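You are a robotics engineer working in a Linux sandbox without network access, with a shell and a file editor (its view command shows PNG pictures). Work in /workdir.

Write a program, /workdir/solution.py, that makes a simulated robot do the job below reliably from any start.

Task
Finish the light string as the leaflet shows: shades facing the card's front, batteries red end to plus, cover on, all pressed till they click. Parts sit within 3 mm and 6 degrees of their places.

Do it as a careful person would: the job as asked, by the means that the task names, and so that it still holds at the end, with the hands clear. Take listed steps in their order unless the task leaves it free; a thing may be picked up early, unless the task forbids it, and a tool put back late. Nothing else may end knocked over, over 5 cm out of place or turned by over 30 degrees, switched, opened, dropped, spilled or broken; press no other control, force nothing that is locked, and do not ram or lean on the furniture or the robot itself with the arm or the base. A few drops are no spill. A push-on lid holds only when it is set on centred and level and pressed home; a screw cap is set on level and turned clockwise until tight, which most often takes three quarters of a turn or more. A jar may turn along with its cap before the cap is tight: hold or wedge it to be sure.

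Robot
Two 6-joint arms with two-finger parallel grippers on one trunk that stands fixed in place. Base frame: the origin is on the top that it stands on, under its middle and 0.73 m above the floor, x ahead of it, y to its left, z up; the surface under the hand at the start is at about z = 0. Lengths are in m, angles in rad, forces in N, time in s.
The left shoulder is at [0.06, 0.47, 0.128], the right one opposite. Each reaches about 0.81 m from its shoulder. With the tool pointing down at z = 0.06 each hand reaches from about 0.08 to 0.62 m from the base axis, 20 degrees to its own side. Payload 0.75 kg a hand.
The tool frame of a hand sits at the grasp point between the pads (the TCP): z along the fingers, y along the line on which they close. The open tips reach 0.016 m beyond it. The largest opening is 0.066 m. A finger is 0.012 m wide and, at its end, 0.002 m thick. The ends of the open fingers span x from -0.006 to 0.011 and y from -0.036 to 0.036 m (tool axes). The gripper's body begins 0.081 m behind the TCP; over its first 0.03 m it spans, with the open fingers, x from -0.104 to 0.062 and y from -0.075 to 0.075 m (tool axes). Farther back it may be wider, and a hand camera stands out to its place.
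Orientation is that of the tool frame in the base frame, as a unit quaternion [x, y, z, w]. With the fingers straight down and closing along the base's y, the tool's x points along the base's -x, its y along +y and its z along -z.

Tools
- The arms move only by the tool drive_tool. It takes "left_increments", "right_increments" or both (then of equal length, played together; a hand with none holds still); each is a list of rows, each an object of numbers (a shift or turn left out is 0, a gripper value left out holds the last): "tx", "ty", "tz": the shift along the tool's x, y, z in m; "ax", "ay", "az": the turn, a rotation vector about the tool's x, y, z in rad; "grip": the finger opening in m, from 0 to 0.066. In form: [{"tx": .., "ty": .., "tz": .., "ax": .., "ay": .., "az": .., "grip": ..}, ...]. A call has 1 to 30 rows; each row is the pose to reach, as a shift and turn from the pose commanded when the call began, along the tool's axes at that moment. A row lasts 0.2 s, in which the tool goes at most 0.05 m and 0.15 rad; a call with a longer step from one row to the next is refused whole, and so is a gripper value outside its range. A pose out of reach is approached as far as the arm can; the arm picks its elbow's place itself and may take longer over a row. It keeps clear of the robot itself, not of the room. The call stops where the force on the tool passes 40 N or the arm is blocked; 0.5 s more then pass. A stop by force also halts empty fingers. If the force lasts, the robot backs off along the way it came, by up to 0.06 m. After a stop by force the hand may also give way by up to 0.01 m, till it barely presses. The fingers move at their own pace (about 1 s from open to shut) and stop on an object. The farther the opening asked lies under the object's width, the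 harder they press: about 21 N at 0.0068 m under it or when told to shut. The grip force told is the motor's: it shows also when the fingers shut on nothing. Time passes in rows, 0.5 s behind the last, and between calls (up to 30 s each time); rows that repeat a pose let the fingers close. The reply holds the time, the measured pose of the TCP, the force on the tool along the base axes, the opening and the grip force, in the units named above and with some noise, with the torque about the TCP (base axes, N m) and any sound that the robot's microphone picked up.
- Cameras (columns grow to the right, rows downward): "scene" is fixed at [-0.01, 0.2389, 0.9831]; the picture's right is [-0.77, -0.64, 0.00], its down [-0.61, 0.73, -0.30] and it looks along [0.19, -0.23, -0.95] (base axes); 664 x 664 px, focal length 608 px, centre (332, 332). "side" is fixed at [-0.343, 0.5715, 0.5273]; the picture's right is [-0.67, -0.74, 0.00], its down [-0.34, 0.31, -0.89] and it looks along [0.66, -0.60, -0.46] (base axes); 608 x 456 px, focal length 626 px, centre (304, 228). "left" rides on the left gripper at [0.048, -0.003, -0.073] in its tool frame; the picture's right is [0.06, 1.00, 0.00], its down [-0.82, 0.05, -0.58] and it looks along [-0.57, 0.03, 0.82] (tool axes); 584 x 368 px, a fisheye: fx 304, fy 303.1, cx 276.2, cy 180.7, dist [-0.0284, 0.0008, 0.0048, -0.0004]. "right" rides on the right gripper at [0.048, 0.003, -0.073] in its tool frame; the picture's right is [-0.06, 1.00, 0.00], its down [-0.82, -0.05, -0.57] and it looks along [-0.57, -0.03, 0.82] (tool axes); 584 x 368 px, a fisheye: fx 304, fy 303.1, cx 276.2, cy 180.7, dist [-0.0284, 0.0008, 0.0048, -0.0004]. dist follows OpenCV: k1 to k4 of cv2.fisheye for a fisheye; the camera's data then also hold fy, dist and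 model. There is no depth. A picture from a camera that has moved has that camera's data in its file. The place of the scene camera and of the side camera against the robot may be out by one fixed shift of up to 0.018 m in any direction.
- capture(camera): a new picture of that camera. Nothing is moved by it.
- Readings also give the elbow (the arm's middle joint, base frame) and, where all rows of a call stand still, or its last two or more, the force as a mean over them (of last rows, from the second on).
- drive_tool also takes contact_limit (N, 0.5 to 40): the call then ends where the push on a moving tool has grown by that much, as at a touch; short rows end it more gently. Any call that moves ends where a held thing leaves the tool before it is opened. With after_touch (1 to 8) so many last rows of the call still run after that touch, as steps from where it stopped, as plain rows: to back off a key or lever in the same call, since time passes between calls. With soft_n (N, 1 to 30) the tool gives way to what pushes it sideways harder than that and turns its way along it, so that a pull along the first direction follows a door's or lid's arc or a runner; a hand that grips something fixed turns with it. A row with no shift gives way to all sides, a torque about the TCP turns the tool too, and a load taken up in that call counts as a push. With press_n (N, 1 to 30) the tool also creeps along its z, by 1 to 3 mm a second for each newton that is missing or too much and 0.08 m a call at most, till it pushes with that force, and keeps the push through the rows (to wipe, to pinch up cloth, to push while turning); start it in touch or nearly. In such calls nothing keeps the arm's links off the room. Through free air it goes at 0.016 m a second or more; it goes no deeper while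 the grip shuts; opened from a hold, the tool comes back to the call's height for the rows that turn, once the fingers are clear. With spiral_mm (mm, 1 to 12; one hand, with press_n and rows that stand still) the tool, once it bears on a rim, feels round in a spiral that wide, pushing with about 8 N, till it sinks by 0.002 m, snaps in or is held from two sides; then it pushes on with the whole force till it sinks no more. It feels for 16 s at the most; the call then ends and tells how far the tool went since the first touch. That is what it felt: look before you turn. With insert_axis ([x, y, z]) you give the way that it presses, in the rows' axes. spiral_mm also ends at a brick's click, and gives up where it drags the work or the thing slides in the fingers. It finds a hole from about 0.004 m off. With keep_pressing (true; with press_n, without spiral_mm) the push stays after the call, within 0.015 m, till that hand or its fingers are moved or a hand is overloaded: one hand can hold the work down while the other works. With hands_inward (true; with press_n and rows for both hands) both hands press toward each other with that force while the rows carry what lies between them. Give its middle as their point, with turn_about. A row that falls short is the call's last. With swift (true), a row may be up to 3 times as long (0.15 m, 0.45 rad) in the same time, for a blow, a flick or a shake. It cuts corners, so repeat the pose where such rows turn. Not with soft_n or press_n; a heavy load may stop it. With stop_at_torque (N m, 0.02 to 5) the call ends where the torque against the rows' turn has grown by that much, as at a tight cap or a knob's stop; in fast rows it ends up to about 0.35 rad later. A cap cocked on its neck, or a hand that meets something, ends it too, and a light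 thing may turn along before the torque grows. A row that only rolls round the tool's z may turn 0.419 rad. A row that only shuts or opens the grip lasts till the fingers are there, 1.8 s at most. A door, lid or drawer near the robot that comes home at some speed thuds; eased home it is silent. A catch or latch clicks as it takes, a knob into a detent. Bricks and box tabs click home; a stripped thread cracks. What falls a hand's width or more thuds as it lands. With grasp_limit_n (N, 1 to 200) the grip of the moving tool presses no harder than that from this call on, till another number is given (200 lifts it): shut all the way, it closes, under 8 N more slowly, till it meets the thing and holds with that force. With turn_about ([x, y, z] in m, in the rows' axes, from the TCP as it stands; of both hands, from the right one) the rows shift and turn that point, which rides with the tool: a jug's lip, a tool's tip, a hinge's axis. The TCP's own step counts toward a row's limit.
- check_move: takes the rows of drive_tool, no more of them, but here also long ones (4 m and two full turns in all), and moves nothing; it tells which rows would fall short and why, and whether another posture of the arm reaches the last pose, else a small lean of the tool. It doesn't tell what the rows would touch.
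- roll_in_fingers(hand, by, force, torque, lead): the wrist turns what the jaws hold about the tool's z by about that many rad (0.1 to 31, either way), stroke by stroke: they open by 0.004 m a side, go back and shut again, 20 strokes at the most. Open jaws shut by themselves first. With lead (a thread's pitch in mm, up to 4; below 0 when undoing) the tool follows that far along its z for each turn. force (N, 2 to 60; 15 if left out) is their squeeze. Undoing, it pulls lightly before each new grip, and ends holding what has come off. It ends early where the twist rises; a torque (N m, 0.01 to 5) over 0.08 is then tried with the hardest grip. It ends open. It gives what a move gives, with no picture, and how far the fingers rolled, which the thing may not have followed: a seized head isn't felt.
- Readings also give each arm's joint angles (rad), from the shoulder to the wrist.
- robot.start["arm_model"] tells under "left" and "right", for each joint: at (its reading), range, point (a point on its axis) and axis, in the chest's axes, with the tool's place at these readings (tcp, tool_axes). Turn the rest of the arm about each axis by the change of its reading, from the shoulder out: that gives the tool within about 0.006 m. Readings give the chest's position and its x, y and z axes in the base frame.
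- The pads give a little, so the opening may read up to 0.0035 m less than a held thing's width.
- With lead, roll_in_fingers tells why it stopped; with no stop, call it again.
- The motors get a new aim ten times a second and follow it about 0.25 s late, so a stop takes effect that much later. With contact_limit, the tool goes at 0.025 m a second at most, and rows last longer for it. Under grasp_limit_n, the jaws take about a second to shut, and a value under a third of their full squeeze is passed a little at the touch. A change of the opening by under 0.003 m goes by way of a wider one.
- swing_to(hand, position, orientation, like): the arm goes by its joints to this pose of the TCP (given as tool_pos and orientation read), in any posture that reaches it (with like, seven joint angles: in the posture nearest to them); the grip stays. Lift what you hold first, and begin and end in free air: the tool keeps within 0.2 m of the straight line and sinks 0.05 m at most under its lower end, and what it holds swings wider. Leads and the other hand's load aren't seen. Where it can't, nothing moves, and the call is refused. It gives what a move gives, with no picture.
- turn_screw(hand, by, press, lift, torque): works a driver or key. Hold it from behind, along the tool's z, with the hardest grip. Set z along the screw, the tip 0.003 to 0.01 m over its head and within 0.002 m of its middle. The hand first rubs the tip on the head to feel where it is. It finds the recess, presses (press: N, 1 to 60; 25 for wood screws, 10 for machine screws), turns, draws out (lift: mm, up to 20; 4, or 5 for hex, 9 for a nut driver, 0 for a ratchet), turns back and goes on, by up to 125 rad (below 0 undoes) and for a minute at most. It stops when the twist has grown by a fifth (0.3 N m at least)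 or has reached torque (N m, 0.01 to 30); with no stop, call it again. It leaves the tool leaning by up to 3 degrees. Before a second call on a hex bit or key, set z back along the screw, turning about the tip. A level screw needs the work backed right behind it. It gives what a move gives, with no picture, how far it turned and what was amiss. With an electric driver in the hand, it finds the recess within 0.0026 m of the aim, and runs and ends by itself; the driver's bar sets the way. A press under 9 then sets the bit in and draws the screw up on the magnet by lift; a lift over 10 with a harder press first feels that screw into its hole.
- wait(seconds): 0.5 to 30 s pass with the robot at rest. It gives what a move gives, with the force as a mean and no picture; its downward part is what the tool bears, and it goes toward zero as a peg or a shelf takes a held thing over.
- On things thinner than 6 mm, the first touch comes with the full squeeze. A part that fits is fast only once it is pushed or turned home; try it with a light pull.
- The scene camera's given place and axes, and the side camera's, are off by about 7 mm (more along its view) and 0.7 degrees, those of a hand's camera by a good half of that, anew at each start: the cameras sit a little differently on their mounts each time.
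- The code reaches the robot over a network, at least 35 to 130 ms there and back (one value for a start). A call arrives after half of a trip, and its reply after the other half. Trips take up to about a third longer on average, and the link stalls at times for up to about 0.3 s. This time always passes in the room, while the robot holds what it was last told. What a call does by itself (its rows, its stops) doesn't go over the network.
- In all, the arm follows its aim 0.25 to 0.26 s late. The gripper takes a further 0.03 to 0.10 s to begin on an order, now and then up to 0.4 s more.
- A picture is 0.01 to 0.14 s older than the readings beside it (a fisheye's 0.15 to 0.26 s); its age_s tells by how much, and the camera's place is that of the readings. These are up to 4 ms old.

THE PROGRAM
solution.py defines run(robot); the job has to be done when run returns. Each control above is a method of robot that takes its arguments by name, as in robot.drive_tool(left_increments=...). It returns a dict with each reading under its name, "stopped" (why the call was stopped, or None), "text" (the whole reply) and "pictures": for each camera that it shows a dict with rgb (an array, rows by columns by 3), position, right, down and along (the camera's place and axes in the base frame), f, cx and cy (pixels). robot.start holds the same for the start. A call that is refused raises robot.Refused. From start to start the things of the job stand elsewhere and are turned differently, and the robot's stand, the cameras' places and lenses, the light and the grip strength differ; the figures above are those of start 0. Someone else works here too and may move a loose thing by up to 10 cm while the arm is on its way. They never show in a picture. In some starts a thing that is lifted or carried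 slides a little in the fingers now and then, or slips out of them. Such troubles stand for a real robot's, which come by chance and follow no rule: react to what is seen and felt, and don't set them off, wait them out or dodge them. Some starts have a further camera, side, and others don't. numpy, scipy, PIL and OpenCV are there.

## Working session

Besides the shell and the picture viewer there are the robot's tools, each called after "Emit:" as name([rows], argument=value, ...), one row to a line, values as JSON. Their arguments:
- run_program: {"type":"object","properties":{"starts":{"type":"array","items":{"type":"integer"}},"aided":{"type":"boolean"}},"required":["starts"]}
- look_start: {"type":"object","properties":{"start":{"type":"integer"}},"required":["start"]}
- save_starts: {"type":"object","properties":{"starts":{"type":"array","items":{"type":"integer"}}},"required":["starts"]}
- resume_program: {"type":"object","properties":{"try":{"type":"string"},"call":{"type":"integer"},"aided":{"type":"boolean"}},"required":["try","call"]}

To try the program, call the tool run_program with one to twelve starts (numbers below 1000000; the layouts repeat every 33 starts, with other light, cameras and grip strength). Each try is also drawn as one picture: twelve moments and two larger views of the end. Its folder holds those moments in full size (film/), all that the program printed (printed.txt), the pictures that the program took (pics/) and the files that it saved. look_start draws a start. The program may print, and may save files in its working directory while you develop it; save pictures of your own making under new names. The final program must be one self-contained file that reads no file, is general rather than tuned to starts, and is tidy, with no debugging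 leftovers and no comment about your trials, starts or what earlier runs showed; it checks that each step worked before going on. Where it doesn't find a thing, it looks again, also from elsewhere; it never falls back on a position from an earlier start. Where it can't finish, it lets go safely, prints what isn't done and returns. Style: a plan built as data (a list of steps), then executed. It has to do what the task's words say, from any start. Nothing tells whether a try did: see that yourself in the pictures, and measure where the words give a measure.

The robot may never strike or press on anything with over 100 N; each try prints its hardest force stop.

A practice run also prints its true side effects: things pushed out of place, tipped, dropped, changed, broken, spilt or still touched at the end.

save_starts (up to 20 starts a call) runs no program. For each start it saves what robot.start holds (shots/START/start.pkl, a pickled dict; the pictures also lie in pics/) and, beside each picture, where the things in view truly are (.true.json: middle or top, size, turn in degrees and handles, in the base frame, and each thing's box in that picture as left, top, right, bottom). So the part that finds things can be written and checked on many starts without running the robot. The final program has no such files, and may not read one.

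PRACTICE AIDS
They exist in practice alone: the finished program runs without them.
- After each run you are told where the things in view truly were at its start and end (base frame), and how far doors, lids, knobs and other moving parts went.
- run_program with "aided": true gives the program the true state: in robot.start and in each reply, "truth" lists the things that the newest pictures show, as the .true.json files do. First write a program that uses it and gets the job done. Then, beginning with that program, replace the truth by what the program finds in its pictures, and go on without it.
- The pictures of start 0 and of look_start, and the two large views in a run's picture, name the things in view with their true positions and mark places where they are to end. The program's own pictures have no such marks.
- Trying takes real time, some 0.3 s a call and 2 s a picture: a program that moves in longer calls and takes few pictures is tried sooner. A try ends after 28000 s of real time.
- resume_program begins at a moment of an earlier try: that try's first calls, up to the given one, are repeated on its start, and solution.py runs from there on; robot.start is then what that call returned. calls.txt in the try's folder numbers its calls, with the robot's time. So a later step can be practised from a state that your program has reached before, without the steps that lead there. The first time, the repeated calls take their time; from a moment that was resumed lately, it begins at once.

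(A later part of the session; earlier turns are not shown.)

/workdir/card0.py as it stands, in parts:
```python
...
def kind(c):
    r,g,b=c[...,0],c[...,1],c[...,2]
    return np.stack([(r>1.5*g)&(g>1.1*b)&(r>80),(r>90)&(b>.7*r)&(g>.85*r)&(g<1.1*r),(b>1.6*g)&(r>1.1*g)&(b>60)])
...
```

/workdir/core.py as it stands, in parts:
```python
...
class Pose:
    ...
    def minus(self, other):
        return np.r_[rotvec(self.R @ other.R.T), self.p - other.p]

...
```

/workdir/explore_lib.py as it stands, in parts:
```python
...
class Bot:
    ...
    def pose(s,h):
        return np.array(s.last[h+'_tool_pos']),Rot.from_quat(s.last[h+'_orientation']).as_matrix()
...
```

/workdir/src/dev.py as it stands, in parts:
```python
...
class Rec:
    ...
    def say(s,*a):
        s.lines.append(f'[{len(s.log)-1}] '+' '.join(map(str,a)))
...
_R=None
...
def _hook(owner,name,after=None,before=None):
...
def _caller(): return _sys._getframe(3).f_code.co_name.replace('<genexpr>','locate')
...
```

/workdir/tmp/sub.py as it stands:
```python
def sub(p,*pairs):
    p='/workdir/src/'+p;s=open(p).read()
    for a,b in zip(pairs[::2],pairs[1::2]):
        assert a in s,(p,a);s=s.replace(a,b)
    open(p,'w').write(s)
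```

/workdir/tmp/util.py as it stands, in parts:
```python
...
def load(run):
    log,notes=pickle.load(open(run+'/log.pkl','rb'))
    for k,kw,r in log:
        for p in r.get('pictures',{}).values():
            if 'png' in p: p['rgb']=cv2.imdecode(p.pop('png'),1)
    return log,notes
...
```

```bash
cd /workdir && cat src/e_parts.py src/h_plan.py src/dev.py
```

```text
# ---------------------------------------------------------------- the parts

def lathe(profile, count=60):
    """Points on a body of revolution about z, from (radius, height) pairs in mm."""
    round_ = flat(np.arange(count) * 2 * np.pi / count)
    return np.vstack([r * round_ + z * UP for r, z in profile]) / 1000


def rod(radius, start, end):
    """Points on a cylinder that lies on the table along y, in mm."""
    return lathe([(radius, start), (radius, end)])[:, [0, 2, 1]] + UP * radius / 1000


def block(x, y, low, high):
    return np.array([[i * x, j * y, z] for i in (-1, 1) for j in (-1, 1) for z in (low, high)]) / 1000


@dataclass
class Edge:
    """Points on an edge of a part, with tests for the colours on its two sides."""
    points: np.ndarray
    tangents: np.ndarray
    outward: np.ndarray
    inside: object
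    outside: object = None
    facing: tuple = (-1, 1)  # it counts where the cosine between outward and the way to the camera is in this range


def rim(x, y, z, outside, facing=(-1, 1)):
    """The edge round a level rectangle of the cover, in mm."""
    points, outward = rectangle((x, y), 2.0)
    return Edge((points + UP * z) / 1000, np.cross(UP, outward), outward, is_green, outside, facing)


def band(radius, y, sense, inside, outside):
    """The upper part of a circle round the battery, in mm."""
    round_ = flat(np.linspace(0.8, np.pi - 0.8, 15))[:, [0, 2, 1]]
    outward = np.tile([0, sense, 0], (len(round_), 1))
    return Edge((radius * round_ + [0, y, 7]) / 1000, np.cross(round_, outward), outward, inside, outside)


def is_ghostly(c):
    """How much less yellow than the table around it each place of a view from above is, from 0 to 1."""
    plain = is_white(c) & (brightness(c) > 0.55 * np.percentile(brightness(c), 80))
    blue = np.log((c[..., 2] + 3) / (c[..., 1] + 3))
    plain &= abs(blue - np.median(blue[plain])) < 0.11 if plain.any() else False
    around = cv2.blur(blue * plain, (41, 41)) / (cv2.blur(plain.astype(np.float32), (41, 41)) + 1e-3)
    return plain * ((blue - around) / 0.04).clip(0, 1)


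@dataclass(eq=False)
class Kind:
    """A kind of part. Its frame lies in the middle of its underside and is parallel to the card's once it is fitted."""
    name: str
    count: int
    pieces: list  # convex pieces: points, and a colour test if their outline is sought
    marks: list  # patches seen from above: colour test, place along y, half length, half width (none if round)
    level: float  # the height of those patches
    period: float  # the turn after which it is as good as before; 0 if any turn is
    waist: float  # the height at which it is gripped
    depth: float  # the place of that grip along the tool's z
    widths: tuple  # its width there, in the grip for fitting it and across that
    side: float = 0.0  # the hand's yaw against the part in the grip for fitting it
    leeway: tuple = (0.0,)  # the turns from that grip with which it can still be fitted
    grips: tuple = (0.0,)  # the turns from that grip with which it can be lifted
    rolls: tuple = (0.0,)  # the sideways leans of the hand that make no difference to that grip
    lookalikes: tuple = ()  # the turns at which its patches look the same, unless they are round
    profile: list = ()  # (radius, height) in mm of a shade's body
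    face: list = ()  # dark ovals on the -x side: bearing and half width in degrees, height and half height in mm
    seams: list = ()  # edges that are not on the pieces' outlines
    faint: bool = False  # whether it stands out little from the table
    glossy: bool = False  # whether sheen makes it look narrower than it is
    rest: float = 0.0  # the height of the rack in which it comes

    def __post_init__(self):
        self.cloud = np.vstack([points for points, _ in self.pieces])
        self.extent = abs(self.cloud).max(0)

    def width(self, yaw):
        """Its width between fingers that are turned by yaw from the grip for fitting it."""
        return np.dot(self.widths, np.abs([np.cos(yaw), np.sin(yaw)])) if self.lookalikes else self.widths[0]

    def squared(self, yaw):
        """What becomes of that turn as the fingers shut, and turn flat sides to lie against them."""
        return yaw - wrap(yaw, np.pi) if self.lookalikes and abs(np.sin(yaw)) < 0.9 else yaw

    def grasp(self, yaw=0.0, pitch=0.0, roll=0.0):
        """The tool's pose in the part's frame; with no turns it is the grip for fitting the part."""
        tool = hanging(UP * self.waist, self.side + yaw, pitch, roll)
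        return tool.shifted(-tool.R @ [PAD_X, 0, self.depth])


PUMPKIN_BODY = [(11.8, 0.3), (14.7, 2.3), (17.9, 6.3), (19.5, 10.4), (20, 15.9), (19.5, 21.9), (17.9, 26.5), (15.9, 29.6),
                (13.7, 31.8), (10, 33)]
GHOST_BODY = [(17.9, 0), (16.4, 8), (15.7, 20), (15, 32), (14.4, 35), (13.2, 37.7), (11.5, 40.2), (9.4, 42.3), (5, 44)]
CAULDRON_BODY = [(12.8, 0), (15.3, 2), (17.3, 5.5), (18.7, 10), (19, 15), (18.6, 29), (18.4, 30.5)]
FACED = dict(period=2 * np.pi, leeway=np.radians([0, 15, -15, 30, -30]), grips=np.radians(np.arange(0, 360, 15)))

PUMPKIN = Kind("pumpkin", 2, [(lathe(PUMPKIN_BODY), is_orange), (lathe([(2.8, 31.7), (2.6, 38.8)]), is_green)],
               [(is_orange, 0, 0.018, None)], level=0.018, waist=0.017, depth=0.006, widths=(0.040, 0.040),
               profile=PUMPKIN_BODY, face=[(-26, 10, 21, 3), (26, 10, 21, 3), (0, 30, 9, 2)], **FACED)
GHOST = Kind("ghost", 2, [(lathe(GHOST_BODY), is_white)],
             [(is_ghostly, 0, 0.013, None)], level=0.031, waist=0.022, depth=0.006, widths=(0.032, 0.032),
             profile=GHOST_BODY, face=[(-20, 8, 29, 3), (20, 8, 29, 3), (0, 9, 20, 3)], faint=True, **FACED)
CAULDRON = Kind("cauldron", 2, [(lathe(CAULDRON_BODY), is_purple), (lathe([(14.7, 30), (14.7, 30.8)]), is_lime)],
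                [(is_lime, 0, 0.014, None)], level=0.031, period=0, waist=0.017, depth=0.006, widths=(0.038, 0.038))
BATTERY = Kind("battery", 2, [(rod(7, -10.4, 25), is_blue), (rod(7, -24, -10.4), is_red)],
               [(is_blue, 0.007, 0.017, 0.006), (is_red, -0.018, 0.006, 0.006)], level=0.011, period=2 * np.pi,
               waist=0.007, depth=0.0128, widths=(0.014, 0.05), side=-np.pi / 2, leeway=(0, np.pi), grips=(0, np.pi),
               rolls=(0, 0.1, -0.1, 0.2, -0.2), lookalikes=(0,), rest=0.004, glossy=True,
               seams=[band(6.3, 25, 1, is_blue, unless(is_blue)), band(7, -10.4, -1, is_blue, is_red),
                      band(6.8, -23.8, -1, is_red, unless(is_red))])
COVER = Kind("cover", 1, [(block(29.5, 31.5, 0, 9), None), (block(5, 16, 20.9, 21), None)],
             [(is_green, 0, 0.030, 0.029)], level=0.008, period=np.pi, waist=0.016, depth=0.0112, widths=(0.010, 0.032),
             side=-np.pi / 2, grips=np.radians([0, 90, 15, -15, 30, -30, 45, -45]), lookalikes=(0, np.pi / 2),
             seams=[rim(29.5, 31.5, 9, None, (-1, 0.3)), rim(29.5, 31.5, 9, is_green, (0.3, 1)),
                    rim(29.5, 31.5, 0, unless(is_green), (0.3, 1)), rim(5, 16, 9, is_green, (0.2, 1)),
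                    rim(4.7, 15.7, 20.8, is_green)])
KINDS = (PUMPKIN, GHOST, CAULDRON, BATTERY, COVER)


def spot(view, kind, middle, half, cell=0.002):
    """What looks like this kind of part in a square of the table: (score from 0 to 1, pose), best first."""
    points, colour, seen = view.from_above([middle[0], middle[1], kind.level], half, cell)
    ticks = np.arange(-28, 29) * cell
    x, y = np.meshgrid(ticks, ticks, indexing="ij")
    layers = [(mark[0](colour) * seen).astype(np.float32) for mark in kind.marks]
    yaws = [0.0] if kind.marks[0][3] is None else np.arange(0, kind.period, np.pi / 24)
    responses = np.ones((len(yaws),) + seen.shape, np.float32)
    for response, yaw in zip(responses, yaws):
        across, along = x * np.cos(yaw) + y * np.sin(yaw), y * np.cos(yaw) - x * np.sin(yaw)
        for layer, (_, place, length, width) in zip(layers, kind.marks):
            out = (np.hypot(x, y) - length if width is None
                   else np.maximum(abs(along - place) - length, abs(across) - width))
            inner, band = out < 0, (out > 0.004) & (out < 0.014)
            np.minimum(response, cv2.filter2D(layer, -1, inner / inner.sum() - 1.5 * band / band.sum()), out=response)
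    best = responses.max(0)
    peaks = np.argwhere((best == cv2.dilate(best, np.ones((13, 13), np.uint8))) & (best > 0.2))
    found = []
    for i, j in sorted(peaks, key=lambda ij: -best[tuple(ij)]):
        pose = upright([*points[i, j, :2], kind.rest], yaws[responses[:, i, j].argmax()])
        if all(np.linalg.norm(pose.p - other.p) > 0.02 for _, other in found):
            found.append((float(best[i, j]), pose))
    return found


def outline(view, cloud, pose):
    """Points on a convex piece's outline in the part's frame, with tangents and outward directions."""
    eye, middle = pose.inv() @ view.pose.p, cloud.mean(0)
    axes = np.linalg.svd((middle - eye)[None])[2]
    seen = (cloud - eye) @ axes.T
    seen = seen[:, 1:] / abs(seen[:, :1])
    hull = cv2.convexHull((seen * 1000).astype(np.float32), returnPoints=False)[:, 0]
    hull = np.r_[hull, hull[0]]
    run = np.r_[0, np.cumsum(np.linalg.norm(np.diff(seen[hull], axis=0), axis=1))]
    at = np.linspace(0, run[-1], int(np.clip(run[-1] * view.f[0] / 3, 24, 120)), endpoint=False)
    before, points, after = (np.stack([np.interp(at + d, run[:-1], c, period=run[-1]) for c in cloud[hull[:-1]].T], 1)
                             for d in (-0.003, 0, 0.003))
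    return points, unit(after - before), unit(points - middle)


def edges_shown(view, kind, pose):
    """The edges of a part that a camera can see: the outlines of its pieces, and its seams."""
    eye = pose.inv() @ view.pose.p
    for cloud, test in kind.pieces:
        if test:
            points, tangents, outward = outline(view, cloud, pose)
            edge = Edge(points, tangents, outward, test)
            yield edge, (abs(tangents[:, 1]) > 0.95) & (np.arange(len(points)) % 2 == 0) | (not kind.glossy), kind.glossy
    for edge in kind.seams:
        facing = (edge.outward * unit(eye - edge.points)).sum(1)
        yield edge, (facing >= edge.facing[0]) & (facing < edge.facing[1]), False


def fit_outline(view, kind, guess, sigma, reaches):
    """Fits a part's pose to its edges. Returns it with the share of the edges in view that was found."""
    pose = guess
    for reach in reaches:
        matches, in_view = [], 0
        for edge, used, blurred in edges_shown(view, kind, pose):
            u, n = view.normals(pose @ edge.points, edge.tangents @ pose.R.T, edge.outward @ pose.R.T)
            found, w = view.edges(u, n, reach + 2 * blurred, tint, 4 if kind.faint else 6, edge.inside, edge.outside)
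            matches.append([column[used & (w > 0)] for column in (edge.points, found, n, np.full(len(u), blurred))])
            in_view += (used & view.shows(u + 3 * n) & view.shows(u - 3 * n)).sum()
        points, found, n, blurred = (np.concatenate(column) for column in zip(*matches))
        if len(points) < 10:
            return guess, 0.0

        def residuals(at):
            e = ((view.pixels(at @ points) - found) * n).sum(1)
            return np.where(blurred, 0.4 * (e - e @ blurred / max(blurred.sum(), 1)), e)

        pose, e, _ = refine(pose, residuals, guess, sigma, max(reach / 4, 1.0), 3)
    return pose, (abs(e) < 1.2).sum() / max(in_view, 30)


def unwrap(view, kind, pose):
    """A shade's side by height and degree from its -x side: heights in mm, darkness, and how squarely it is seen."""
    radii, heights = np.array(kind.profile).T
    z = np.arange(4, heights.max() - 3, 0.5)
    r = np.interp(z, heights, radii)
    round_ = -flat(np.radians(np.arange(360)))
    points = pose @ ((r[:, None, None] * round_ + z[:, None, None] * UP) / 1000)
    normals = unit(round_ - np.gradient(r, z)[:, None, None] * UP) @ pose.R.T
    at = view.pixels(points)
    weight = ((normals * unit(view.pose.p - points)).sum(-1) - 0.12).clip(0, 0.4) * view.shows(at)
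    light = view.sample(at)[..., 0] + 5
    plain = cv2.morphologyEx(light, cv2.MORPH_CLOSE, np.ones((21, 31), np.uint8))
    return z, ((0.85 - light / plain) / 0.3).clip(0, 1), weight


def find_face(view, kind, pose):
    """Turns a shade's pose about its axis to match the face. Returns it with how much of a face shows, from 0 to 1."""
    z, dark, weight = unwrap(view, kind, pose)
    bearing = wrap(np.arange(360), 360)
    face = np.any([np.hypot((bearing - b) / db, (z[:, None] - h) / dh) < 1 for b, db, h, dh in kind.face], 0)
    face = cv2.GaussianBlur(face.astype(np.float32), (1, 0), 0, sigmaY=2)

    def overlap(a, b):
        return np.fft.irfft(np.fft.rfft(a) * np.fft.rfft(b).conj()).sum(0)

    gain = overlap(2 * weight * dark, face) - overlap(weight, face ** 2)
    best = gain.argmax()
    near = np.arange(best - 6, best + 7)
    top = (gain[near % 360] - 0.85 * gain[best]).clip(0) + 1e-9
    return pose @ upright([0, 0, 0], np.radians(top @ near / top.sum())), gain[best] / overlap(weight, face ** 2).max()


# ---------------------------------------------------------------- the plan

@dataclass
class Way:
    """How a kind of part is fitted. Heights count from where it sits in the end."""
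    survey: tuple  # a shift from there to where the hand's camera sees enough of the card
    hover: float  # the height from which it is lowered step by step
    entered: float  # the height under which it has found its way
    force: float  # the most with which the grip pushes it
    push: float = 0.0  # the most with which the fingertips then press on it, if they do
    opening: float = 0.0  # how far the fingers open as they let go, if there is little room


ONTO_BULB = Way((0.025, 0, 0), hover=0.030, entered=0.006, force=14)
INTO_BOX = Way((0, -0.03, 0), hover=0.021, entered=0.008, force=5, push=16, opening=0.022)
ONTO_BOX = Way((0, -0.03, 0), hover=0.014, entered=0.004, force=8, push=22)

PLAN = [
    ("find the card and the parts", Job.survey, ()),
    *((f"fit a {kind.name} on bulb {k + 1}", Job.fit, (kind, BULBS[k] + UP * 0.004, ONTO_BULB))
      for first, kind in enumerate((PUMPKIN, GHOST, CAULDRON)) for k in (first, first + 3)),
    ("fit the rear battery", Job.fit, (BATTERY, BOX + [0.015, 0, 0.0025], INTO_BOX)),
    ("fit the front battery", Job.fit, (BATTERY, BOX + [-0.015, 0, 0.0025], INTO_BOX)),
    ("fit the cover", Job.fit, (COVER, BOX + UP * 0.0105, ONTO_BOX)),
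]
ATTEMPTS = 4


def attempt(job, name, action, arguments=()):
    """Runs one action and tells whether it worked."""
    try:
        action(job, *arguments)
        return True
    except (Trouble, job.robot.Refused) as trouble:
        print(f"{name}: {trouble}")
        return False


def run(robot):
    job = Job(robot)
    steps = list(PLAN)
    while steps:
        for _ in range(ATTEMPTS):
            if attempt(job, *steps[0]):
                print("done:", steps.pop(0)[0])
                break
            attempt(job, "make the hands free", Job.recover)
        else:
            break
    attempt(job, "take the hands away", Job.stand_clear)
    for name, _, _ in steps:
        print("NOT DONE:", name)


# ======== dev harness
import pickle as _pk, traceback as _tb, time as _time, sys as _sys
np.set_printoptions(suppress=True, linewidth=170, precision=1)
class Rec:
    def __init__(s, robot):
        s._r=robot; s.start=robot.start; s.Refused=robot.Refused; s.log=[('start',{},robot.start)]; s.notes=[]; s.lines=[]
    def say(s,*a):
        s.lines.append(f'[{len(s.log)-1}] '+' '.join(map(str,a)))
    def __getattr__(s,k):
        def f(**kw):
            r=getattr(s._r,k)(**kw); s.log.append((k,kw,r))
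            if k!='capture' and k!='check_move':
                ex=[x for x in r['text'].split('\n') if not x.startswith(('left_','right_','chest','clock','left joints','right joints'))]
                if ex: s.say('   ',ex)
            return r
        return f
    def save(s):
        for k,kw,r in s.log:
            for p in r.get('pictures',{}).values():
                if isinstance(p.get('rgb'),np.ndarray): p['png']=cv2.imencode('.png',p.pop('rgb'))[1]
        _pk.dump((s.log,s.notes),open('log.pkl','wb'))
        open('trace.txt','w').write('\n'.join(s.lines)+'\n')
_R=None
def _P(p): return (p.R.copy(),p.p.copy())
def _s(p): return f'{p.p*1000} yaw {np.degrees(wrap(p.yaw)):.1f}'
def _hook(owner,name,after=None,before=None):
    g=globals(); f=g[name] if owner is None else getattr(owner,name)
    def w(*a,**k):
        c=before(*a,**k) if before else None
        r=f(*a,**k)
        if after: after(c,r,*a,**k)
        return r
    if owner is None: g[name]=w
    else: setattr(owner,name,w)
def _caller(): return _sys._getframe(3).f_code.co_name.replace('<genexpr>','locate')
def _look(c,v,arm):
    v.call=len(_R.log)-1; v.arm=arm.name
_hook(Arm,'look',_look)
def _fo(c,r,view,kind,guess,*a):
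    _R.notes.append(dict(t='fit',call=getattr(view,'call',None),arm=getattr(view,'arm',None),kind=kind.name,cam=_P(view.pose),guess=_P(guess),pose=_P(r[0]),share=r[1],by=_caller(),clear=np.packbits(view.clear>0)))
    _R.say('   fit',_caller(),kind.name,'share %.2f'%r[1],'moved',r[0].minus(guess)*1000,'at',r[0].p*1000)
_hook(None,'fit_outline',_fo)
def _ff(c,r,view,kind,pose):
    _R.notes.append(dict(t='face',call=getattr(view,'call',None),arm=getattr(view,'arm',None),kind=kind.name,cam=_P(view.pose),pose=_P(r[0]),shown=r[1],clear=np.packbits(view.clear>0)))
    _R.say('   face shown %.2f'%r[1],'turn %.1f'%np.degrees(rotvec(pose.R.T@r[0].R)[2]),'yaw %.1f'%np.degrees(wrap(r[0].yaw)))
_hook(None,'find_face',_ff)
def _tc(c,r,view,card,*a):
    _R.notes.append(dict(t='card',call=getattr(view,'call',len(_R.log)-1),arm=getattr(view,'arm',None),cam=_P(r[0]),prior=_P(view.pose),card=_P(card),count=r[1],info=r[2]))
    _R.say('   card',r[1],r[0].minus(view.pose)*1000)
_hook(None,'track_card',_tc)
_hook(None,'match_leaflet',lambda c,r,*a:_R.say('leaflet',_s(r[0]),'%.2f'%r[1]))
_hook(Arm,'find_fingers',lambda c,r,arm,v:_R.say('fingers',arm.name,r,arm.lens.minus(arm.nominal)*1000))
_hook(Room,'take_stock',lambda c,r,room,*a:_R.say('stock',[(p.kind.name[:3],round(p.score,2),(p.pose.p[:2]*1000).round().tolist()) for p in room.loose]))
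def _low_b(arm,goal,*a,**k): return len(_R.log)
def _low(c,r,arm,goal,*a,**k):
    rows=[x[2] for x in _R.log[c:]]
    _R.say('  lower',r[0],'left %.1f'%(r[1]*1000),'miss',(goal@[0,0,TIP_Z]-arm.true()@[0,0,TIP_Z])*1000,'z',np.array([x[arm.name+'_tool_pos'][2] for x in rows])[-9:]*1000,'Fz',np.array([x[arm.name+'_force'][2] for x in rows]))
_hook(Arm,'lower',_low,_low_b)
_hook(Arm,'grip',lambda c,r,arm,w:_R.say('  grip',w,'->',arm.width,'tool',arm.true().p*1000))
for _n in ('study','pick','set_down','set_on','press','adjust','search','give_up','recover','park_'):
    if hasattr(Job,_n): _hook(Job,_n,before=(lambda n:lambda job,*a,**k:_R.say(n.upper(),*[x.name if hasattr(x,'name') else x.kind.name+' '+_s(x.pose) if isinstance(x,Part) else _s(x) if isinstance(x,Pose) else '' for x in a]))(_n))
_hook(Job,'inspect',lambda c,r,*a:_R.say('INSPECT',r*1000))
_run=run
_print=print
def print(*a):
    _R.say('##',*a)
    if not str(a[0]).startswith('done'): _print(f'[{len(_R.log)-1}]',*a)
def run(robot):
    global _R
    _R=Rec(robot); t=_time.process_time()
    try: _run(_R)
    except Exception: _print(_tb.format_exc()[-1500:])
    finally:
        _print('calls',len(_R.log),'pics',sum(k=='capture' for k,_,_ in _R.log),'cpu %.0f'%(_time.process_time()-t)); _R.save()
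```

```bash
cd /workdir && cat src/b_view.py src/c_card.py src/f_room.py
```

```text
# ---------------------------------------------------------------- pictures

class View:
    """A picture with its lens; pose is the camera's place, as given at first and then as corrected."""

    def __init__(self, picture):
        self.rgb = picture["rgb"].astype(np.float32)
        self.f = np.array([picture["f"], picture.get("fy", picture["f"])])
        self.c = np.array([picture["cx"], picture["cy"]])
        self.dist = np.array(picture["dist"]) if picture.get("model") == "fisheye" else None
        u, _, vt = np.linalg.svd(np.array([picture[k] for k in ("right", "down", "along")], float).T)
        self.given = self.pose = Pose(u @ vt, np.array(picture["position"], float))
        self.clear = np.ones(self.rgb.shape[:2], np.float32)  # 0 where something is in the way

    def bend(self, angle):
        a, k = angle * angle, self.dist
        return 1 + a * (k[0] + a * (k[1] + a * (k[2] + a * k[3])))

    def pixels(self, points, pose=None):
        pose = pose or self.pose
        x = (np.asarray(points) - pose.p) @ pose.R
        if self.dist is None:
            return x[..., :2] / np.maximum(x[..., 2:], 1e-3) * self.f + self.c
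        r = np.hypot(x[..., 0], x[..., 1]) + 1e-12
        angle = np.minimum(np.arctan2(r, x[..., 2]), 1.7)
        return x[..., :2] * (angle * self.bend(angle) / r)[..., None] * self.f + self.c

    def rays(self, pixels):
        m = (np.asarray(pixels, float) - self.c) / self.f
        if self.dist is None:
            return unit(np.concatenate([m, np.ones_like(m[..., :1])], -1)) @ self.pose.R.T
        angle = bent = np.linalg.norm(m, axis=-1, keepdims=True) + 1e-12
        for _ in range(5):
            angle = bent / self.bend(angle)
        return np.concatenate([m * np.sin(angle) / bent, np.cos(angle)], -1) @ self.pose.R.T

    def on_level(self, pixels, z):
        d = self.rays(pixels)
        return self.pose.p + d * (z - self.pose.p[2]) / np.minimum(d[..., 2:], -1e-3)

    def sample(self, pixels, image=None):
        at = np.asarray(pixels, np.float32)
        grid = at.reshape(at.shape[0], -1, 2)
        out = cv2.remap(self.rgb if image is None else image, grid[..., 0], grid[..., 1], cv2.INTER_LINEAR)
        return out.reshape(at.shape[:-1] + out.shape[2:])

    def shows(self, pixels):
        return self.sample(pixels, self.clear) > 0.99

    def hide(self, points):
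        """Marks what lies behind a convex thing with these points as not shown."""
        hull = cv2.convexHull(self.pixels(points).clip(-3000, 3000).round().astype(np.int32))
        cv2.fillConvexPoly(self.clear, hull, 0)
        cv2.polylines(self.clear, [hull], True, 0, 3)

    def from_above(self, middle, half, cell):
        """A level square around a point as seen from straight above: its points, their colours, and which are seen."""
        ticks = np.arange(-round(half / cell), round(half / cell) + 1) * cell
        points = np.stack(np.meshgrid(ticks, ticks, [0.0], indexing="ij"), -1)[:, :, 0] + middle
        at = self.pixels(points)
        return points, self.sample(at, cv2.GaussianBlur(self.rgb, (0, 0), 0.8)), self.shows(at)

    def normals(self, points, tangents, outward, pose=None):
        """Pixels of edge points, and the edges' unit normals in the picture on the outward side."""
        u = self.pixels(points, pose)
        t = self.pixels(points + 1e-4 * tangents, pose) - u
        n = unit(np.stack([t[:, 1], -t[:, 0]], 1))
        side = (n * (self.pixels(points + 1e-4 * outward, pose) - u)).sum(1, keepdims=True)
        return u, np.where(side < 0, -n, n)

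    def edges(self, u, n, reach, level, least, inside=None, outside=None):
        """Seeks along each normal for a fall of level(colour) between the colours inside and outside.

        Returns the places found and their weights, which are 0 where there is no such edge.
        """
        s = np.arange(-reach - 2.5, reach + 2.6, 0.5)
        at = u[:, None] + s[None, :, None] * n[:, None]
        colour = self.sample(at)
        v = level(colour)
        fall = np.zeros(v.shape[:2], np.float32)
        step = v[:, :-4] - v[:, 4:]
        fall[:, 2:-2] = step if step.ndim == 2 else np.linalg.norm(step, axis=-1)
        clear = self.shows(at)
        ok = np.zeros(fall.shape, bool)
        ok[:, 5:-5] = clear[:, :-10] & clear[:, 10:] & (fall[:, 5:-5] >= np.maximum(fall[:, 4:-6], fall[:, 6:-4]))
        if inside:
            ok[:, 5:-5] &= inside(colour)[:, 1:-9]
        if outside:
            ok[:, 5:-5] &= outside(colour)[:, 10:]
        score = np.where(ok & (fall > least), np.minimum(fall, 4 * least) + 0.01 * fall, 0)
        j = (score * np.exp(-0.5 * (s / reach) ** 2)).argmax(1).clip(3, len(s) - 4)
        i = np.arange(len(j))
        near = np.arange(-3, 4)
        w = (fall[i[:, None], j[:, None] + near] - 0.5 * fall[i, j][:, None]).clip(0)
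        offset = s[j] + 0.5 * (w @ near) / (w.sum(1) + 1e-9)
        return u + n * offset[:, None], (score[i, j] > 0).astype(float)


def refine(pose, residuals, prior, sigma, scale, rounds=5):
    """Robust Gauss-Newton on a pose; prior and sigma hold it where the residuals (pixels, about scale) say little.

    Returns the pose, the residuals there, and the information matrix of the residuals alone.
    """
    hold = scale / np.asarray(sigma, float)
    for _ in range(rounds):
        e = residuals(pose)
        J = np.stack([(residuals(pose.nudged(d)) - e) / 1e-5 for d in 1e-5 * np.eye(6)], 1)
        w = 1 / (1 + (e / scale) ** 2)
        info = J.T @ (J * w[:, None])
        pose = pose.nudged(-np.linalg.solve(info + np.diag(hold ** 2), J.T @ (w * e) + hold ** 2 * pose.minus(prior)))
    return pose, residuals(pose), info


def brightness(c):
    return c.max(-1)


def tint(c):
    """Colours recast so that a change of hue counts for more than one of light."""
    return c @ np.array([[0.33, 1.0, 0.0], [0.33, -1.0, -1.5], [0.33, 0.0, 1.5]], np.float32)


def colour_test(red, blue, light):
    """A test for colours whose red/green and blue/green ratios and brightness lie in these ranges."""
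    def test(c):
        g = c[..., 1] + 1
        values = ((c[..., 0] + 1) / g, (c[..., 2] + 1) / g, brightness(c))
        return np.all([(v > low) & (v < high) for v, (low, high) in zip(values, (red, blue, light))], 0)
    return test


def unless(test):
    return lambda c: ~test(c)


is_navy = colour_test((0.9, 1.45), (0.97, 1.42), (15, 135))
is_orange = colour_test((1.55, 9), (0, 0.85), (40, 256))
is_white = colour_test((0.87, 1.35), (0.72, 1.08), (50, 256))
is_purple = colour_test((1.15, 2.2), (1.32, 3), (18, 256))
is_lime = colour_test((0.7, 1.02), (0.2, 0.75), (55, 256))
is_green = colour_test((0.3, 0.93), (0.3, 1.0), (12, 125))
is_blue = colour_test((0.2, 0.93), (1.17, 3), (22, 256))
is_red = colour_test((2.4, 20), (0.45, 1.5), (25, 256))


# ---------------------------------------------------------------- the card

CARD_TOP = 0.012
CARD_FIELD = np.array([0.057, 0.187])  # half sizes of the dark field inside the orange border
RING_RADIUS = 0.017
BULBS = np.array([[-0.022 * (-1) ** k, 0.160 - 0.046 * k, 0.0] for k in range(6)])  # x runs from the front back
BOX = np.array([0.0, -0.1385, 0.0])
PRINT_COLOURS = (is_orange, is_white, is_purple, is_red)


def card_edges():
    """Points on the rims of the rings, the border and the plus label: normals toward the dark field, colour numbers."""
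    round_ = flat(np.arange(48) * np.pi / 24)
    parts = [(bulb + RING_RADIUS * round_, round_, k % 3) for k, bulb in enumerate(BULBS)]
    for middle, half, sense, colour in ((0.0, CARD_FIELD, -1, 0), (-0.178, (0.0242, 0.006), 1, 3)):
        points, outward = rectangle(half, 0.003)
        parts.append((points + [0, middle, 0], sense * outward, colour))
    points, outward = (np.vstack([part[i] for part in parts]) for i in (0, 1))
    return points, np.cross(UP, outward), outward, np.concatenate([[k] * len(p) for p, _, k in parts])


CARD_EDGES = card_edges()


def match_card(view, card, span, yaws, scales=(1.0,), cell=0.003):
    """The card near a guess, from a match of its colours seen from above. Returns its pose and its apparent scale."""
    points, colour, seen = view.from_above(card.p, 0.21 + span, cell)
    dark = is_navy(colour)
    layers = np.dstack([test(colour) & seen & ~dark for test in PRINT_COLOURS[:3]] + [dark & seen]).astype(np.float32)
    margin = round(span / cell)
    square = points[margin:-margin, margin:-margin] - card.p
    best = (0.0, card, 1.0)
    for yaw in card.yaw + np.asarray(yaws):
        for scale in scales:
            x = square @ turn(UP * yaw) / scale
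            inner = (abs(x[..., :2]) < CARD_FIELD).all(-1)
            rim = (abs(x[..., :2]) < CARD_FIELD + 0.012).all(-1) & ~inner
            pattern = inner[..., None] * [-0.3, -0.3, -0.3, 0.1] + rim[..., None] * [0, 0, 0, -0.5]
            for k, bulb in enumerate(BULBS):
                d = np.linalg.norm(x - bulb, axis=-1)
                pattern[d < RING_RADIUS] = [0, 0, 0, -0.5]
                pattern[(d < RING_RADIUS) & (d > 0.010), k % 3] = 1
            response = cv2.matchTemplate(layers, pattern.astype(np.float32), cv2.TM_CCORR)
            _, score, _, (j, i) = cv2.minMaxLoc(response / scale ** 2)
            if score > best[0]:
                best = (score, upright(card.p + [(i - margin) * cell, (j - margin) * cell, 0], yaw), scale)
    return best[1:]


def track_card(view, card, sigma, reaches):
    """Fits the camera's pose to the card's edges. Returns it with the count of edge points and their information."""
    points, tangents, outward, colours = CARD_EDGES
    points, tangents, outward = card @ points, tangents @ card.R.T, outward @ card.R.T
    rows = np.arange(len(points))
    pose = view.pose
    for reach in reaches:
        u, n = view.normals(points, tangents, outward, pose)
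        found, w = view.edges(u, n, reach, brightness, 9, outside=is_navy,
                              inside=lambda c: np.stack([test(c) for test in PRINT_COLOURS])[colours, rows])
        seen = (w > 0) & view.shows(u - 2 * n)
        pose, e, info = refine(pose, lambda at: ((view.pixels(points[seen], at) - found[seen]) * n[seen]).sum(1),
                               view.pose, sigma, reach / 5, 3)
    return pose, int((abs(e) < 0.7).sum()), info


# ---------------------------------------------------------------- the room

LEAN = 0.47  # of the leaflet
SHEET = np.array([[0, 1, 0], [np.sin(LEAN), 0, np.cos(LEAN)]])  # its directions: to the left and up
LEAFLET_INK = [(y, 0.193) for y in (0.15, 0.05, -0.05, -0.15)] + [(0.155, 0.04), (0.055, 0.04), (-0.05, 0.07), (-0.15, 0.068)]
LEAFLET_BLANK = [(y, v) for y in (0.15, 0.05, -0.05, -0.15) for v in (0.16, 0.228, 0.105)] + [(-0.05, 0.035), (-0.15, 0.035)]
TABLE_END = 0.615  # from the card's middle to the right; a wall may stand there


def match_leaflet(view, card):
    """The middle of the leaflet's lower edge, from where it is printed and where blank, and how well that matches."""
    light = brightness(view.rgb)
    ink = (light < 0.75 * cv2.morphologyEx(light, cv2.MORPH_CLOSE, np.ones((41, 41), np.uint8))).astype(np.float32)
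    strokes = [np.array([(y + d, v) for y, v in marks for d in (-0.032, -0.016, 0, 0.016, 0.032)]) @ SHEET
               for marks in (LEAFLET_INK, LEAFLET_BLANK)]
    places = np.mgrid[0.07:0.3:0.004, -0.25:0.25:0.008, 0:1].reshape(3, -1).T + card.p * [1, 1, 0]
    best = (0.0, upright(places[0] * [1, 0, 0]))
    for yaw in np.radians(np.arange(-24, 25, 2)):
        inked, blank = (view.sample(view.pixels(places[:, None] + s @ turn(UP * yaw).T), ink).mean(1) for s in strokes)
        score = inked - 1.5 * blank
        if score.max() > best[0]:
            best = (score.max(), upright(places[score.argmax()], yaw))
    return best[::-1]


def hand_points(width):
    """Points on the outside of the fingers and the gripper's body, in the tool frame."""
    fingers = [[x, side * (width / 2 + y), TIP_Z - back] for back in np.arange(0, 0.061, 0.01) for side in (-1, 1)
               for x in (-0.0016 - 0.168 * back, 0.0081 + 0.238 * back) for y in (0, 0.0021 + 0.305 * back)]
    corners = np.array([[-0.104, 0.03], [-0.04, 0.075], [0.025, 0.075], [0.065, 0.03]])
    corners = np.vstack([corners, corners[::-1] * [1, -1]])
    rim = np.vstack([a + s * (b - a) for a, b in zip(corners, np.roll(corners, -1, 0)) for s in (0, 0.25, 0.5, 0.75)])
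    return np.vstack([fingers] + [np.c_[rim, np.full(len(rim), z)] for z in (-0.075, -0.115)])


@dataclass(eq=False)
class Part:
    kind: Kind
    pose: Pose
    score: float = 1.0  # how sure it is that this is such a part
    studied: bool = False  # whether a hand camera has measured its place
    turned: bool = False  # whether it is known which way it is turned
    clicked: bool = False

    def solid(self):
        x, y, top = self.kind.extent
        return self.pose, *(((x, y), 0) if self.kind.lookalikes else ((0, 0), x)), self.pose.p[2] + top


class Room:
    """What is known of the table: the card, the leaflet, the parts, and how near a hand would come to them."""

    def __init__(self, card, leaflet):
        self.card, self.leaflet = card, leaflet
        self.loose, self.fitted, self.mistaken = [], [], []
        self.holder = (card, (0.077, 0.207), 0, CARD_TOP + 0.002)
        mast = upright([0, 0, 0])
        self.fixtures = [self.holder, (card @ upright(BOX), (0.0265, 0.0285), 0, CARD_TOP + 0.017),
                         (mast, (0, 0), 0.05, 0.07), (mast, (0, 0), 0.025, 1.0)]
        self.fixtures += [(card @ upright(bulb), (0, 0), 0.006, CARD_TOP + 0.027) for bulb in BULBS]

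    @staticmethod
    def gaps(points, solid):
        """Distances from an upright solid, given by pose, half sizes, rounding and the height of its top."""
        pose, half, radius, top = solid
        x = abs((points - pose.p) @ turn(UP * pose.yaw))[:, :2] - half
        side, over = np.linalg.norm(x.clip(0), axis=1) + x.max(1).clip(None, 0) - radius, points[:, 2] - top
        return np.where((side > 0) & (over > 0), np.hypot(side, over), np.maximum(side, over))

    def bounds(self, points):
        """Distances from the leaflet and the table's end."""
        x, y, z = (self.leaflet.inv() @ points).T
        leaflet = np.max([z * np.sin(LEAN) - x * np.cos(LEAN), abs(y) - 0.21, z - 0.265, x - 0.2], 0) - 0.005
        return np.minimum(leaflet, points[:, 1] - self.card.p[1] + TABLE_END)

    def solids(self, arm, but=None):
        base = [(upright(arm.foot), (0, 0), radius, top) for radius, top in ((0.11, 0.02), (0.08, 0.06), (0.055, 0.25))]
        return self.fixtures + base + [part.solid() for part in self.loose + self.fitted if part is not but]

    def clearance(self, arm, q, width, but=None, bounds_only=False):
        """How near the hand, its load and the elbow come to anything at these joint readings; below 0 if they can't."""
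        if q is None:
            return -1.0
        tool = arm.true(arm.chain(q)[0], q)
        if np.linalg.norm((tool @ [0, 0, -0.12] - arm.foot)[:2]) < 0.125:
            return -1.0
        points = tool @ hand_points(width)
        if arm.load and not bounds_only:
            points = np.vstack([points, tool @ arm.load.pose @ arm.load.kind.cloud[::7]])
        bearing = arm.sense * q[0]
        elbow = arm.foot + 0.4 * UP + (0.3 * np.sin(q[1]) - 0.018) * flat(bearing)
        least = self.bounds(np.vstack([points, elbow + 0.04 * flat(bearing + np.array([-1, 1]) * np.pi / 2)])).min()
        if bounds_only:
            return least
        return min(least, *(self.gaps(points, solid).min() for solid in self.solids(arm, but)))

    def allows(self, arm, tool, width=OPEN, margin=0.008, **options):
        return self.clearance(arm, arm.joints_for(tool), width, **options) > margin

    def sightings(self, view, kind, middle, half, least):
        """Parts of this kind that a view seems to show in a square of the table, off the card and the leaflet."""
        found = []
        for score, pose in spot(view, kind, middle, half):
            at = pose.p[None]
            on_table = self.bounds(at)[0] > -0.02 and pose.p[0] > -0.01 and pose.p[1] < self.card.p[1] + TABLE_END
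            if score > least and on_table and self.gaps(at, self.holder)[0] > -0.005:
                found.append(Part(kind, pose, score))
        return found

    def take_stock(self, view, middle, half):
        """Adds the parts that a view shows and that aren't known yet."""
        view.hide(self.leaflet @ (np.mgrid[-0.22:0.23:0.04, 0:0.31:0.03].reshape(2, -1).T @ SHEET))
        seen = [part for kind in KINDS for part in self.sightings(view, kind, middle, half, 0.45)]
        for part in sorted(seen, key=lambda part: -part.score):
            missing = sum(other.kind is part.kind for other in self.loose + self.fitted) < part.kind.count
            taken = self.loose + [other for other in self.mistaken if other.kind is part.kind]
            if missing and all(np.linalg.norm((other.pose.p - part.pose.p)[:2]) > 0.025 for other in taken):
                self.loose.append(part)

    def routes(self, arm, goal, width):
        """Joint readings along clear ways to the goal: straight, or by way of a free place to turn."""
        need = min(0.012, *(self.clearance(arm, q, width) - 0.002 for q in (arm.q, goal)))
        ways = [[]]
        for bearing, radius, height in product(arm.sense * np.array([(arm.q[0] + goal[0]) / 2, arm.q[0], goal[0]]),
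                                               (0.3, 0.24, 0.38), (0.14,)):
            ways.append(hanging(arm.foot + radius * flat(bearing) + height * UP, bearing))
        for way in ways:
            stops = [arm.q, goal]
            if way:
                hub = arm.joints_for(way)
                if hub is None:
                    continue
                stops[1:1] = [np.r_[hub[:5], q[5]] for q in stops]
            legs = [arm.path(a, b) for a, b in zip(stops, stops[1:])]
            if all(legs) and all(self.clearance(arm, q, width) > need for leg in legs for q in leg):
                yield [arm.q] + [q for leg in legs for q in leg[1:]]
```

```bash
cd /workdir && cat tmp/t.sh tmp/sub.py tmp/util.py tmp/fits.py tmp/refit.py tmp/replay.py; ls runs; ls runs/014_start9 | head -20
```

```text
t () 
{ 
    awk -v a=$2 -v b=$3 '{n=substr($1,2)+0; if(n>=a&&n<=b)print}' runs/$1/trace.txt | grep -v "  card" | cut -c1-${4:-230}
}
def sub(p,*pairs):
    p='/workdir/src/'+p;s=open(p).read()
    for a,b in zip(pairs[::2],pairs[1::2]):
        assert a in s,(p,a);s=s.replace(a,b)
    open(p,'w').write(s)
import sys; sys.path.insert(0,'/workdir')
from core import *
import pickle,json,glob
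np.set_printoptions(suppress=True,linewidth=170,precision=2)
class Fake:
    class Refused(Exception): pass
    def __init__(s,st): s.start=st
def start(i): return pickle.load(open(f'/workdir/shots/{i}/start.pkl','rb'))
def pic(f):
    d=json.load(open(f[:-4]+'.json'));d['rgb']=cv2.imread(f)[...,::-1];return d
def load(run):
    log,notes=pickle.load(open(run+'/log.pkl','rb'))
    for k,kw,r in log:
        for p in r.get('pictures',{}).values():
            if 'png' in p: p['rgb']=cv2.imdecode(p.pop('png'),1)
    return log,notes
def draw(v,pts,sc=2,col=(0,255,255),im=None,box=None):
    if im is None: im=cv2.resize(v.rgb.clip(0,255).astype(np.uint8),None,fx=sc,fy=sc,interpolation=cv2.INTER_CUBIC)
    for u in np.reshape(pts,(-1,2)):
        if np.isfinite(u).all() and abs(u).max()<3000: cv2.circle(im,tuple(((u+.5)*sc*16-8).astype(int).tolist()),14,col,-1,cv2.LINE_AA,4)
    return im
def sheet(ims,n,f='/workdir/tmp/a.png'):
    h=max(i.shape[0] for i in ims);w=max(i.shape[1] for i in ims);r=(len(ims)+n-1)//n
    S=np.zeros((r*h,n*w,3),np.uint8)
    for k,im in enumerate(ims): S[k//n*h:k//n*h+im.shape[0],k%n*w:k%n*w+im.shape[1]]=im
    cv2.imwrite(f,S[...,::-1])
def things(i):
    out=[]
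    for f in sorted(glob.glob(f'/workdir/shots/{i}/pics/*.true.json')):
        for t in json.load(open(f))['things']:
            if not any(o['name']==t['name'] and np.allclose(o['centre'],t['centre'],atol=.004) for o in out): out.append(t)
    return out
def named(i,n): return [t for t in things(i) if n in t['name']]
# usage: fits.py run [by] [kind] [calls..]: overlay of fitted outlines
exec(open('/workdir/tmp/util.py').read())
KD={k.name:k for k in KINDS}
def nview(log,n):
    v=View(log[n['call']][2]['pictures'][n['arm']]);v.pose=Pose(*n['cam'])
    if 'clear' in n: v.clear=np.unpackbits(n['clear']).reshape(v.clear.shape).astype(np.float32)
    return v
def crop(v,k,p,sc=3,half=200,label=''):
    pts=np.vstack([p@outline(v,cl,p)[0] for cl,_ in k.pieces])
    im=draw(v,v.pixels(pts),sc);u=(v.pixels(p@k.cloud.mean(0))*sc).astype(int)
    im=np.pad(im,((half,half),(half,half),(0,0)))[u[1]:u[1]+2*half,u[0]:u[0]+2*half].copy()
    im=np.clip(im.astype(np.float32)*1.5,0,255).astype(np.uint8)
    cv2.putText(im,label,(4,16),0,.5,(255,255,0),1);return im
if __name__=='__main__':
    run=glob.glob(f'/workdir/runs/{sys.argv[1]}*')[0];log,notes=load(run)
    sel=sys.argv[2:]
    ims=[]
    for n in notes:
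        if n['t']=='fit' and all((n['kind'].startswith(s) or n['by'].startswith(s) or (s[0].isdigit() and int(s.split('-')[0])<=n['call']<=int(s.split('-')[-1]))) for s in sel):
            ims.append(crop(nview(log,n),KD[n['kind']],Pose(*n['pose']),2 if n['kind']=='cover' else 3 if n['by']!='measure_load' else 2,label=f"{n['call']} {n['by']} {n['share']:.2f}"))
    sheet(ims[:12],4)
import sys
__name__='x'
exec(open('/workdir/tmp/fits.py').read())
SIG={'measure_load':([0.01, 0.03, 0.01, 0.003, 0.001, 0.003], (16, 8, 4, 2, 2)),'locate':([0.003, 0.003, 0.1, 0.01, 0.01, 0.002], (16, 8, 4, 2, 2)),'inspect':([0.02, 0.02, 0.05, 0.002, 0.002, 0.004], (12, 6, 3, 2, 2))}
def show(v,k,p,label,sc=2,half=170):
    pts=np.vstack([p@e.points[u] for e,u,_ in edges_shown(v,k,p)])
    im=draw(v,v.pixels(pts),sc);u=(v.pixels(p@k.cloud.mean(0))*sc).astype(int).clip(0,[584*sc,368*sc])
    im=np.pad(im,((half,half),(half,half),(0,0)))[u[1]:u[1]+2*half,u[0]:u[0]+2*half].copy()
    im=(255*(im/255)**.7).astype(np.uint8)
    cv2.putText(im,label,(4,16),0,.5,(255,255,0),1);return im
def each(runs,kind,by):
    for run in sorted(g for a in runs for g in glob.glob(f'/workdir/runs/{a}*')):
        log,notes=load(run)
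        for n in notes:
            if n['t']=='fit' and n['kind']==kind and n['by']==by: yield run[-11:],n,nview(log,n)
# replay(run,N): runs that run's own solution.py on its logged replies up to call N; returns (module dict, job, frames)
exec(open('/workdir/tmp/util.py').read())
import types
class Stop(BaseException): pass
def replay(run,N):
    run=glob.glob(f'/workdir/runs/{run}')[0];log,_=load(run)
    m=types.ModuleType('sol');sys.modules['sol']=m
    exec(open(run+'/solution.py').read().split('# ======== dev harness')[0],m.__dict__)
    m.print=lambda *a:None
    class R:
        Refused=Fake.Refused;start=log[0][2];i=0;free=False
        def __getattr__(s,k):
            def f(**kw):
                if s.free: return {'text':'ok'}
                s.i+=1
                if s.i>N: raise Stop
                assert log[s.i][0]==k,(s.i,k,log[s.i][0]);return log[s.i][2]
            return f
    r=R()
    try: m.run(r)
    except Stop:
        tb=sys.exc_info()[2];fr={}
        while tb: fr[tb.tb_frame.f_code.co_name]=tb.tb_frame.f_locals;tb=tb.tb_next
    r.free=True
    return m,fr['run']['job'],fr,log
004_start0
005_start0
005_start2
006_start0
007_start0
008_start0
009_start1
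010_start0
011_start1
011_start2
011_start3
011_start4
012_start4
013_start0
013_start1
013_start10
013_start19
013_start2
013_start3
014_start10
014_start11
014_start12
014_start13
014_start19
014_start2
014_start3
014_start5
014_start6
014_start7
014_start8
014_start9
calls.txt
film
film.png
log.pkl
pics
printed.txt
solution.py
trace.txt
```

```bash
cd /workdir && python3 - <<'E'
exec(open('tmp/sub.py').read())
sub('dev.py',
"""if not x.startswith(('left_','right_','chest','clock','left joints','right joints'))]""",
"""if not x.startswith(('left_','right_','chest','clock','left joints','right joints','stops so far'))]""",
"""    _R.say('   fit',_caller(),kind.name,'share %.2f'%r[1],'moved',r[0].minus(guess)*1000,'at',r[0].p*1000)
""",
"""    if _caller() not in ('measure_load','locate'): _R.say('   fit',_caller(),kind.name,'share %.2f'%r[1],'moved',r[0].minus(guess)*1000,'at',r[0].p*1000)
def _nf(): return len(_R.notes)
def _shares(c): return [n['share'] for n in _R.notes[c:] if n['t']=='fit'] or [0]
_hook(Job,'measure_load',lambda c,r,job,arm,v:_R.say('   load',arm.load.kind.name,'n',len(_shares(c[0])),'share %.2f'%max(_shares(c[0])),'moved',arm.load.pose.minus(c[1])*1000,'at',arm.load.pose.p*1000),lambda job,arm,v:(_nf(),arm.load.pose))
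_hook(Job,'locate',lambda c,r,job,v,part:_R.say('   locate',r,part.kind.name,'share %.2f'%max(_shares(c[0])),'moved',part.pose.minus(c[1])[2:]*1000,'at',part.pose.p*1000),lambda job,v,part:(_nf(),part.pose))
""")
E
grep -n "stops so far" runs/014_start9/trace.txt | head -2 | cut -c1-300; grep -n "##\|PICK cover\|PICK.* cover" runs/014_start9/trace.txt | cut -c1-200 | tail -20
```

```text
226:[529]     ['stops so far: 1, the hardest at 47 N', 'stopped in row 1 (right hand): the force on the tool passed its limit at 47 N (the readings are from after the stop); the commanded pose is now the measured one']
229:[530]     ['stops so far: 1, the hardest at 47 N']
10:[17] ## done: find the card and the parts
46:[69] ## done: fit a pumpkin on bulb 1
73:[153] ## done: fit a pumpkin on bulb 4
96:[206] ## done: fit a ghost on bulb 2
122:[264] ## done: fit a ghost on bulb 5
154:[320] ## done: fit a cauldron on bulb 3
173:[377] ## done: fit a cauldron on bulb 6
195:[444] ## done: fit the rear battery
217:[511] ## done: fit the front battery
222:[515] PICK cover [ 135.  -339.5    2.2] yaw 122.0 right [ 135.  -339.5    2.2] yaw 122.0 
227:[529] ## fit the cover: the right hand was stopped: stopped in row 1 (right hand): the force on the tool passed its limit at 47 N (the readings are from after the stop); the commanded pose is now 
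234:[534] PICK cover [ 132.7 -341.6   -1. ] yaw 122.2 right [ 132.7 -341.6   -1. ] yaw 122.2 
247:[545] ## fit the cover: the right hand was stopped: stopped in row 3 (right hand): the force on the tool passed its limit at 41 N (the readings are from after the stop); the commanded pose is now 
254:[550] PICK cover [ 134.  -344.    -1.3] yaw 122.3 right [ 134.  -344.    -1.3] yaw 122.3 
268:[562] ## fit the cover: the right hand was stopped: stopped in row 1 (right hand): the force on the tool passed its limit at 47 N (the readings are from after the stop); the commanded pose is now 
275:[567] PICK cover [ 134.2 -345.8   -1.3] yaw 122.4 right [ 134.2 -345.8   -1.3] yaw 122.4 
301:[589] PICK cover [  77.3 -221.9    0. ] yaw 89.4 right [  77.3 -221.9    0. ] yaw 89.4 
346:[626] ## done: fit the cover
```

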